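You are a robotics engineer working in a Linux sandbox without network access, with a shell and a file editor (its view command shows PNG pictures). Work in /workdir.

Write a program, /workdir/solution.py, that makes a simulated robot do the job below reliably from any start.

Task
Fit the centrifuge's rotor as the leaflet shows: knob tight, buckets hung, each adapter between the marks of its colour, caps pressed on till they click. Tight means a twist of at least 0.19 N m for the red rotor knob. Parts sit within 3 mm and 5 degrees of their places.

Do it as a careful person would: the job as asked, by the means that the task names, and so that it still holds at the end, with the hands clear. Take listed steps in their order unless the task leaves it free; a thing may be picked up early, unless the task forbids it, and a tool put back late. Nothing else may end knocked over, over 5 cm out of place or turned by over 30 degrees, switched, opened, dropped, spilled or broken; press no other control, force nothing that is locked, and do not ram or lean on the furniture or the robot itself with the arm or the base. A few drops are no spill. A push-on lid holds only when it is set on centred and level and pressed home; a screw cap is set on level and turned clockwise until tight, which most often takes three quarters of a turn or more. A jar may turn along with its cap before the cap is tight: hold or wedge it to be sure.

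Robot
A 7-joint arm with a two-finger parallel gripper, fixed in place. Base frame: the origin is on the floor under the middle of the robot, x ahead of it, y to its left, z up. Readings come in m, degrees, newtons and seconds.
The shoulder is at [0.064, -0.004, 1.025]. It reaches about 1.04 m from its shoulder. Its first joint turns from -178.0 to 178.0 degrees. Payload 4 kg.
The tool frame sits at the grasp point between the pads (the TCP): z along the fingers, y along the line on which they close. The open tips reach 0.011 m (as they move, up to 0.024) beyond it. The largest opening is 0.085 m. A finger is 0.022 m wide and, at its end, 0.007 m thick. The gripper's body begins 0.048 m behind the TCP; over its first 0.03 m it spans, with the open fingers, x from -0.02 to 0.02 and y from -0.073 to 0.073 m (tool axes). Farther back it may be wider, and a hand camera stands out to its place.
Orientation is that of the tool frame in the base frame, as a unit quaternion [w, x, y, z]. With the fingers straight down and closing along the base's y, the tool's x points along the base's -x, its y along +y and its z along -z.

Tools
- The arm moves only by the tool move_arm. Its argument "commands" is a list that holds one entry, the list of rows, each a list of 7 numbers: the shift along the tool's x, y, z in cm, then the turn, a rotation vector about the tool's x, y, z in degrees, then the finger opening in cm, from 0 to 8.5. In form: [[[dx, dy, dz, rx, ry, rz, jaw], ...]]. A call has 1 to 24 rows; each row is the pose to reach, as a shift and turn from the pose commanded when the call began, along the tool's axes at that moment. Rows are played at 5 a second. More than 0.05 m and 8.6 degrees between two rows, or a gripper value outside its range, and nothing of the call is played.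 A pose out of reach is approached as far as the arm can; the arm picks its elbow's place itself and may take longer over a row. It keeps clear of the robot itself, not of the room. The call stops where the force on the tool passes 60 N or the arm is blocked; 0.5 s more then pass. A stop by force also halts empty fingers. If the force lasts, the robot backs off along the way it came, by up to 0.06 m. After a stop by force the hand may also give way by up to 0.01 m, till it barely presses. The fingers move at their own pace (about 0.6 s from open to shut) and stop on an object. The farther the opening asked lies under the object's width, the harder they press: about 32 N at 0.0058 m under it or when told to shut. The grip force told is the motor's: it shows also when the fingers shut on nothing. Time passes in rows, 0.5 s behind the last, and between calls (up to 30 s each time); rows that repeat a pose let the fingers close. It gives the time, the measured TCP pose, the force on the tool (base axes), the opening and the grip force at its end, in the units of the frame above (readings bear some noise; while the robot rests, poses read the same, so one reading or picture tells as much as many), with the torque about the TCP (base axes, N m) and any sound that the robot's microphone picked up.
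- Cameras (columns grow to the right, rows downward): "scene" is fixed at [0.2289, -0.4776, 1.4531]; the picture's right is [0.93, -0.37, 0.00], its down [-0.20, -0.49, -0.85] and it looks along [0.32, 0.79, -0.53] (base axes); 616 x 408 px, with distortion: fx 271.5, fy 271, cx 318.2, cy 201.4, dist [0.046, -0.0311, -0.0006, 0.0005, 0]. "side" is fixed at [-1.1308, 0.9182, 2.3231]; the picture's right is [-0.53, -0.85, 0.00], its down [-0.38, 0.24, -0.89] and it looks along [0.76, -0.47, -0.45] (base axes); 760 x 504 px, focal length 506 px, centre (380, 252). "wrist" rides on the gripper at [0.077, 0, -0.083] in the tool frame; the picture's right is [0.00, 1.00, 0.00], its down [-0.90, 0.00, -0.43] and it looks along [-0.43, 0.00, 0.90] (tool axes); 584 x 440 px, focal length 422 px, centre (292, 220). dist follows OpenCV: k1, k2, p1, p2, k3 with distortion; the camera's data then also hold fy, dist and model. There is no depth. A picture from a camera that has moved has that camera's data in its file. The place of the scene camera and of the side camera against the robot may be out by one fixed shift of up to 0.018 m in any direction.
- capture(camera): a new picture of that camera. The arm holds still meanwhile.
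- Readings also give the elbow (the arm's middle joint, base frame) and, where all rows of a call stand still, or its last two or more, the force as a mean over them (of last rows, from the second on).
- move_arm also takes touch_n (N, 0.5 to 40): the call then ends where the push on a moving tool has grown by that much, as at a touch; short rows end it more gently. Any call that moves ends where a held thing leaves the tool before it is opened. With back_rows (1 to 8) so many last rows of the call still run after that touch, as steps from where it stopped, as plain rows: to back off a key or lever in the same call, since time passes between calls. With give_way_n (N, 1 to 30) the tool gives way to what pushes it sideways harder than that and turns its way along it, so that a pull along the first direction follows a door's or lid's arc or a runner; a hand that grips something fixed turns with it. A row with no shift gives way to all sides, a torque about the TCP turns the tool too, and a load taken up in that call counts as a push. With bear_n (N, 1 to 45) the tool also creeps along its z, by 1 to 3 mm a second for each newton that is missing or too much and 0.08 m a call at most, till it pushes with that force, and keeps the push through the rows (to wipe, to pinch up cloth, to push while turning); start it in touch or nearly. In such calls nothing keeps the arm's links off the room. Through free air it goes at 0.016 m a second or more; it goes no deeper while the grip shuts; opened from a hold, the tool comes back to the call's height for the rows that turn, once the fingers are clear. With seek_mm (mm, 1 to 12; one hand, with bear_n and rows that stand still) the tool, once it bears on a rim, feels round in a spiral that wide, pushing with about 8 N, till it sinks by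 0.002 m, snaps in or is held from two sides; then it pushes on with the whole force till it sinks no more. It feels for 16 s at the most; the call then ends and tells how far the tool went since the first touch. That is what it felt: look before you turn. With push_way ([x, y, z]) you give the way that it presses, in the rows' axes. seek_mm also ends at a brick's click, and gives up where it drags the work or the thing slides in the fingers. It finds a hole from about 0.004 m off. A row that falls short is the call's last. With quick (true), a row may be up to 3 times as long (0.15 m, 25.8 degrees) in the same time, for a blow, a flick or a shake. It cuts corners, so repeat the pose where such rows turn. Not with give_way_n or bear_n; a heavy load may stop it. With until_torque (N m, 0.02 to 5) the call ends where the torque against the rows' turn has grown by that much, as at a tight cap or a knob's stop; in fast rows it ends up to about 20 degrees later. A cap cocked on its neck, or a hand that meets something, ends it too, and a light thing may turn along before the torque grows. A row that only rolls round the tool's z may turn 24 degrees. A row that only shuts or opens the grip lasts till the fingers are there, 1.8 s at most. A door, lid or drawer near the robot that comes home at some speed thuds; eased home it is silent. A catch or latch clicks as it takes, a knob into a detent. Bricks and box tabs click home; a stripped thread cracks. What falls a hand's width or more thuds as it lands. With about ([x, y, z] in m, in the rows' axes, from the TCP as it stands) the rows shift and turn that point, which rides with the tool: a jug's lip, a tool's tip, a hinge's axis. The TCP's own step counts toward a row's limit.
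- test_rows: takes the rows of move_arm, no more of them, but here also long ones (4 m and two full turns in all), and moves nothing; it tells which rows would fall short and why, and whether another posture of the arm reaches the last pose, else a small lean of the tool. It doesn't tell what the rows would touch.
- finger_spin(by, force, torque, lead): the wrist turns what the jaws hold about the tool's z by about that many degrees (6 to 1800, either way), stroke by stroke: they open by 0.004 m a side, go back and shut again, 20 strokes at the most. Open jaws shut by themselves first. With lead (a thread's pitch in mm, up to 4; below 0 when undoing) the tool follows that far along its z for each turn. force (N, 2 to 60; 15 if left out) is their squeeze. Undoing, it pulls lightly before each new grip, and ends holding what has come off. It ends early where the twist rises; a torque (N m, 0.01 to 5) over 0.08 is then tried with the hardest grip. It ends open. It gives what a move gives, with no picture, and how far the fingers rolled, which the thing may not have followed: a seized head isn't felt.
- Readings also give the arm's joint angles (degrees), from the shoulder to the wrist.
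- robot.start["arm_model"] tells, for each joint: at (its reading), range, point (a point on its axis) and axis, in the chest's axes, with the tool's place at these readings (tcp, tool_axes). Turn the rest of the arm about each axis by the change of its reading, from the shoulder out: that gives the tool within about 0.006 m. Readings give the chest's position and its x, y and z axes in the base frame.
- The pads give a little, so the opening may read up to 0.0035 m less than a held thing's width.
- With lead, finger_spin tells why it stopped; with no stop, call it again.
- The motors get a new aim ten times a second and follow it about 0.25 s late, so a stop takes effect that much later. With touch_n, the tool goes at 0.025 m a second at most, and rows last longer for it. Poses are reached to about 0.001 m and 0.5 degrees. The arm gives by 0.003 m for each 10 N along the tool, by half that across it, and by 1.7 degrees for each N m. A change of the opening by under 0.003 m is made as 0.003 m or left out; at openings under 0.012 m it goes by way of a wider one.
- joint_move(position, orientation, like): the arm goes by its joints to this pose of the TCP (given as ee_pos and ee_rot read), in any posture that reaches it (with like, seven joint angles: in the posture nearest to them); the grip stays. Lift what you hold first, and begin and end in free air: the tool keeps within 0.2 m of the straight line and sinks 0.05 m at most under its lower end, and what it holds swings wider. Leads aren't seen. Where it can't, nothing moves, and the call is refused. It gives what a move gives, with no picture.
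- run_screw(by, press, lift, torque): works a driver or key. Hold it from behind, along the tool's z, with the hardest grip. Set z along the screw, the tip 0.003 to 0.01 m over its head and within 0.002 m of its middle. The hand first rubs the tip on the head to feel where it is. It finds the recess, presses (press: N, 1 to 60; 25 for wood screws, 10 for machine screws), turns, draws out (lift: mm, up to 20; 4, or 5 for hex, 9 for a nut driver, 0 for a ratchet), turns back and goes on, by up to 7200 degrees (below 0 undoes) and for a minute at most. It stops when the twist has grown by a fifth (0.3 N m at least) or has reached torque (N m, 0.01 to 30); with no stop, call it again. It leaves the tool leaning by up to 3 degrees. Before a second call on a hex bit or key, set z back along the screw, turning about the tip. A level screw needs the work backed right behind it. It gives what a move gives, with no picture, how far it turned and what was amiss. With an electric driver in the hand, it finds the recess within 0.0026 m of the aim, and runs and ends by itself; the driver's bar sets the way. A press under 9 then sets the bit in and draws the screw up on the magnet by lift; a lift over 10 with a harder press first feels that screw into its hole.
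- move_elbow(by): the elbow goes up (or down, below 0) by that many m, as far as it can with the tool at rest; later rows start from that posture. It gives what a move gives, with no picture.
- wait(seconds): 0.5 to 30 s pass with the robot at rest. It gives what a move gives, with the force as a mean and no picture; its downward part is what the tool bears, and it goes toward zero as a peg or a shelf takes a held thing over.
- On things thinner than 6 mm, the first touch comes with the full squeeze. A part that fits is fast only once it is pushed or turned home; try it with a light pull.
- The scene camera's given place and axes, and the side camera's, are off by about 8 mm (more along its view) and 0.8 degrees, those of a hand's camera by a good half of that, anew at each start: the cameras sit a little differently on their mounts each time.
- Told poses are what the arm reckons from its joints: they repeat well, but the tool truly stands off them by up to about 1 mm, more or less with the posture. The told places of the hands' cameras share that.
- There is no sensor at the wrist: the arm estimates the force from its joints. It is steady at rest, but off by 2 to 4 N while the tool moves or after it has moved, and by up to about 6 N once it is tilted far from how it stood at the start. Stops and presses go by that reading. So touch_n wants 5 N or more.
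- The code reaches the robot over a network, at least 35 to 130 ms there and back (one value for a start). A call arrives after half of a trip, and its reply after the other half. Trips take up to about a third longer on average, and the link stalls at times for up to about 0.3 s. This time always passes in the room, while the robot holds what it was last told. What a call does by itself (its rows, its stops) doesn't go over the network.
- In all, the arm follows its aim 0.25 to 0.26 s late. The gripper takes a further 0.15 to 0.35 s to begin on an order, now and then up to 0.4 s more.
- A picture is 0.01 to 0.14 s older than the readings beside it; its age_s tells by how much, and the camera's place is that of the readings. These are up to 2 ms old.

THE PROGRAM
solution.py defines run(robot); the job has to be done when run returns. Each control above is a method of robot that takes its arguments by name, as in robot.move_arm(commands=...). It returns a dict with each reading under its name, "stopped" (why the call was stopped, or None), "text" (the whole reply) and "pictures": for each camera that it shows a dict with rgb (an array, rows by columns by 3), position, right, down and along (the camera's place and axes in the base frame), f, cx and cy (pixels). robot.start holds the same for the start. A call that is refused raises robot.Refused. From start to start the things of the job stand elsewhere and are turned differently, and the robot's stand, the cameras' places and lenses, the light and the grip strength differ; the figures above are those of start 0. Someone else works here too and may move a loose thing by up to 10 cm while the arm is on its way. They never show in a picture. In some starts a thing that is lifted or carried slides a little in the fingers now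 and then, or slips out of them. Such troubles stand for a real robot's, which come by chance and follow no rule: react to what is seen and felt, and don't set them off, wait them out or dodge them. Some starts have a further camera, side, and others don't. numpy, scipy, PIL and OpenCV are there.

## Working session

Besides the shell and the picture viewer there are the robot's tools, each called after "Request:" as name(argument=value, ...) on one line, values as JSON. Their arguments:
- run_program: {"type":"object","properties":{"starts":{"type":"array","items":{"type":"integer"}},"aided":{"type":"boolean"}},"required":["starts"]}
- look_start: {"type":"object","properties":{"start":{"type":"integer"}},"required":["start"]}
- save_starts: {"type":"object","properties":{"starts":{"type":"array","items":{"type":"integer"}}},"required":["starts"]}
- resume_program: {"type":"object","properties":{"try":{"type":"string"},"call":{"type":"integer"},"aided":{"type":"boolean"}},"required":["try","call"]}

Start 0 reads:
t: 0.0
ee_pos: [0.4571, -0.0486, 1.0695]
ee_rot: [0.0, 0.0, 1.0, 0.0]
force: [0.0, 0.0, 0.0]
moment: [0.0, 0.0, 0.0]
grip_width: 0.0853
gripper_force: 0.1
joint angles: [47.6, 33.9, 93.3, 89.6, -33.8, 92.2, -135.1]
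elbow: [0.2308, 0.169, 1.3711]
chest position: [0.0001, -0.0, 1.0248]
chest axes: [[1.0, -0.0002, 0.0], [0.0002, 1.0, 0.0], [0.0, 0.0, 1.0]]
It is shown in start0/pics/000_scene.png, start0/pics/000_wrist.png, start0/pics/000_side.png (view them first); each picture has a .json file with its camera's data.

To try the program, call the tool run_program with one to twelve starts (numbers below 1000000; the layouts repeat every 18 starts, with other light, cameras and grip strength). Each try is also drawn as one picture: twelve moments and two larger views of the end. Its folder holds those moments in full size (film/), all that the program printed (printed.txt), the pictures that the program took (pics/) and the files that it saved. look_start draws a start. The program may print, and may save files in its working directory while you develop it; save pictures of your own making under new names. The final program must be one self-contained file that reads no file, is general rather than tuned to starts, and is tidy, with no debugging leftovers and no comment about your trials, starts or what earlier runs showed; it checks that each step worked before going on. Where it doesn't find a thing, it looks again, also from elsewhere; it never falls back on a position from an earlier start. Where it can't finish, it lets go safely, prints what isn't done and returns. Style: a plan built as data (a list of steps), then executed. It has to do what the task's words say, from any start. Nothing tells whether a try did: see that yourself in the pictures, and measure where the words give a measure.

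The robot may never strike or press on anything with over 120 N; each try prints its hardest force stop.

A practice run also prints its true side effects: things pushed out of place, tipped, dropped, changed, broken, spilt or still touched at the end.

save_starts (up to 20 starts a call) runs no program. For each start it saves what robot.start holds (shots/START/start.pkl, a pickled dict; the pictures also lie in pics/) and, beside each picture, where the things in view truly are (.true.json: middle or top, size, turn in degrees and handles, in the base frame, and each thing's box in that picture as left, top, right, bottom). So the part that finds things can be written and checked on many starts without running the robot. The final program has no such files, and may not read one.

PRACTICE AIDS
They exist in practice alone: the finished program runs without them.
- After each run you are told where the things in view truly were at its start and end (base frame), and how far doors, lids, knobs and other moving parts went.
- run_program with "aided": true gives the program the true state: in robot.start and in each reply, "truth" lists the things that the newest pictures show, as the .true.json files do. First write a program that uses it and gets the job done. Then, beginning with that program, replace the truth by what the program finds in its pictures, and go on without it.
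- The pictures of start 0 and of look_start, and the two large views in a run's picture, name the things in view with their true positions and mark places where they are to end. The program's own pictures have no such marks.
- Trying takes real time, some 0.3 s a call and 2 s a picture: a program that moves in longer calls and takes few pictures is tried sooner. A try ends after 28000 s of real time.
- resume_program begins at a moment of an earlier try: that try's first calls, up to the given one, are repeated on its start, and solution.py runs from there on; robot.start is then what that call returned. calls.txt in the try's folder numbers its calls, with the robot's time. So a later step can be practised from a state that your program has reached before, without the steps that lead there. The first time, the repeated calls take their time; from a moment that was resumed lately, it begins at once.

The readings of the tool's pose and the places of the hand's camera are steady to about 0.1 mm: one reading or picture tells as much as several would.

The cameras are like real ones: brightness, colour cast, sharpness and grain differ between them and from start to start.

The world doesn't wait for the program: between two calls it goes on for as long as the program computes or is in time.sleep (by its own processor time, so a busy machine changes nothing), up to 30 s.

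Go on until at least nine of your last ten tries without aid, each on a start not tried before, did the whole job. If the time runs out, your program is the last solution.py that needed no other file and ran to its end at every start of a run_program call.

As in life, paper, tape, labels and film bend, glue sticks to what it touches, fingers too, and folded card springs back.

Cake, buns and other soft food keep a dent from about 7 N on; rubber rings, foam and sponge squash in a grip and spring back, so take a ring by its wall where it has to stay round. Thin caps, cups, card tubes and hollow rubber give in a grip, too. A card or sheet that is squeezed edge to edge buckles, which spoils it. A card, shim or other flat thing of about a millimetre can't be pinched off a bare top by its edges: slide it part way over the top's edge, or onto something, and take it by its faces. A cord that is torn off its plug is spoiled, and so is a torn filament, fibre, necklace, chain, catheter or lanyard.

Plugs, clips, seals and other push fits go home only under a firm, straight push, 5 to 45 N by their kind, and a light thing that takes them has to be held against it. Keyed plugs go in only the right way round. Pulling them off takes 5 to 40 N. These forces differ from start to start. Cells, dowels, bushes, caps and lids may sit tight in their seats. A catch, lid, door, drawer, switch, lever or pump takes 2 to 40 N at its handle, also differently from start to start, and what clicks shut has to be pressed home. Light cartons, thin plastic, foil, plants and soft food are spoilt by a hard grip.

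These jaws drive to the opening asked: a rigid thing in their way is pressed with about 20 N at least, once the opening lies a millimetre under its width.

```bash
cd /workdir && ls -laR . | head -50 && cat start0/pics/*.json
```

```text
.:
total 16
drwxr-xr-x  4 agent agent 4096 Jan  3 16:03 .
drwxr-xr-x 22 root  root  4096 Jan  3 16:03 ..
drwxr-xr-x  2 agent agent 4096 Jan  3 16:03 pics
drwxr-xr-x  3 agent agent 4096 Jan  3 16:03 start0

./pics:
total 8
drwxr-xr-x 2 agent agent 4096 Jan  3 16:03 .
drwxr-xr-x 4 agent agent 4096 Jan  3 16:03 ..

./start0:
total 12
drwxr-xr-x 3 agent agent 4096 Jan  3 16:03 .
drwxr-xr-x 4 agent agent 4096 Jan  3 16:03 ..
drwxr-xr-x 2 agent agent 4096 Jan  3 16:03 pics

./start0/pics:
total 1400
drwxr-xr-x 2 agent agent   4096 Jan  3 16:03 .
drwxr-xr-x 3 agent agent   4096 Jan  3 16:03 ..
-rw-r--r-- 1 agent agent    277 Jan  1  1970 000_scene.json
-rw-r--r-- 1 agent agent 357357 Jan  1  1970 000_scene.png
-rw-r--r-- 1 agent agent    200 Jan  1  1970 000_side.json
-rw-r--r-- 1 agent agent 653847 Jan  1  1970 000_side.png
-rw-r--r-- 1 agent agent    195 Jan  1  1970 000_wrist.json
-rw-r--r-- 1 agent agent 394955 Jan  1  1970 000_wrist.png
{"position": [0.2289, -0.4776, 1.4531], "right": [0.9284, -0.3717, 0.0], "down": [-0.1972, -0.4926, -0.8476], "along": [0.3151, 0.7869, -0.5306], "f": 271.5, "cx": 318.2, "cy": 201.4, "fy": 271.0, "dist": [0.046, -0.0311, -0.0006, 0.0005, 0], "model": "radial", "age_s": 0.076}{"position": [-1.1308, 0.9182, 2.3231], "right": [-0.5264, -0.8503, 0.0], "down": [-0.3822, 0.2366, -0.8933], "along": [0.7595, -0.4702, -0.4495], "f": 505.6, "cx": 380.0, "cy": 252.0, "age_s": 0.098}{"position": [0.3804, -0.0485, 1.1519], "right": [0.0003, 1.0, -0.0007], "down": [0.9022, -0.0, 0.4313], "along": [0.4313, -0.0009, -0.9022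], "f": 422.2, "cx": 292.0, "cy": 220.0, "age_s": 0.046}
```

View /workdir/start0/pics/000_scene.png

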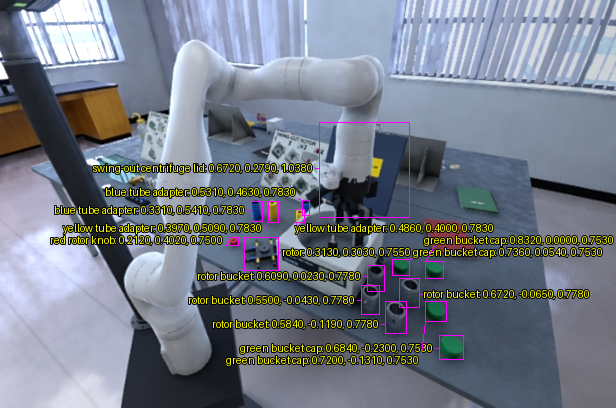

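View /workdir/start0/pics/000_wrist.png

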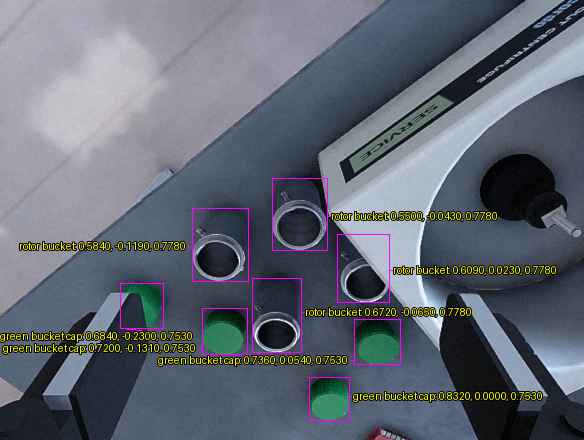

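View /workdir/start0/pics/000_side.png

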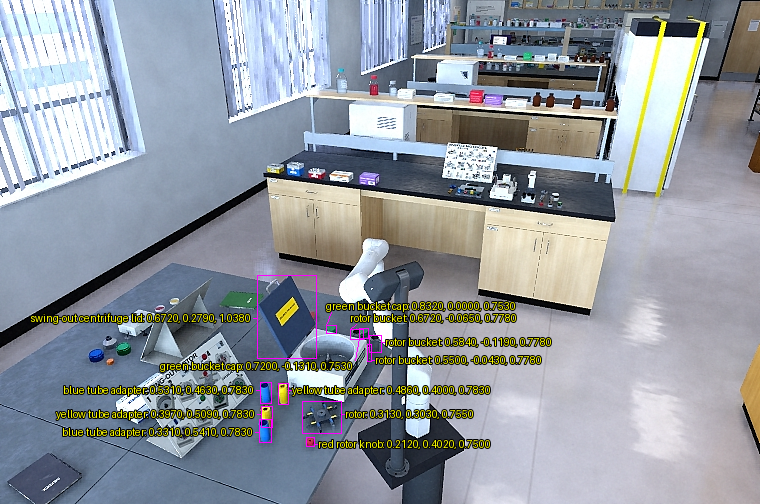

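Request:
save_starts(starts=[0,1,2,3,4,5,6,7,8,9,10,11,12,13,14,15,16,17])

```text
shots/0: start.pkl, pics/000_scene.true.json, pics/000_wrist.true.json, pics/000_side.true.json
shots/1: start.pkl, pics/000_scene.true.json, pics/000_wrist.true.json
shots/2: start.pkl, pics/000_scene.true.json, pics/000_wrist.true.json, pics/000_side.true.json
shots/3: start.pkl, pics/000_scene.true.json, pics/000_wrist.true.json, pics/000_side.true.json
shots/4: start.pkl, pics/000_scene.true.json, pics/000_wrist.true.json
shots/5: start.pkl, pics/000_scene.true.json, pics/000_wrist.true.json
shots/6: start.pkl, pics/000_scene.true.json, pics/000_wrist.true.json, pics/000_side.true.json
shots/7: start.pkl, pics/000_scene.true.json, pics/000_wrist.true.json
shots/8: start.pkl, pics/000_scene.true.json, pics/000_wrist.true.json
shots/9: start.pkl, pics/000_scene.true.json, pics/000_wrist.true.json, pics/000_side.true.json
shots/10: start.pkl, pics/000_scene.true.json, pics/000_wrist.true.json, pics/000_side.true.json
shots/11: start.pkl, pics/000_scene.true.json, pics/000_wrist.true.json
shots/12: start.pkl, pics/000_scene.true.json, pics/000_wrist.true.json
shots/13: start.pkl, pics/000_scene.true.json, pics/000_wrist.true.json, pics/000_side.true.json
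shots/14: start.pkl, pics/000_scene.true.json, pics/000_wrist.true.json, pics/000_side.true.json
shots/15: start.pkl, pics/000_scene.true.json, pics/000_wrist.true.json, pics/000_side.true.json
shots/16: start.pkl, pics/000_scene.true.json, pics/000_wrist.true.json
shots/17: start.pkl, pics/000_scene.true.json, pics/000_wrist.true.json
```

```bash
cd /workdir && nproc && free -g && python3 -c "import cv2, scipy, numpy, sys; print(cv2.__version__, scipy.__version__, numpy.__version__, sys.version)"; pip list 2>/dev/null
```

```text
2
               total        used        free      shared  buff/cache   available
Mem:               3           0           3           0           0           3
Swap:              0           0           0
4.12.0 1.16.1 2.3.5 3.13.15 (main, Aug  5 2026, 12:25:43) [GCC 15.3.0]
```

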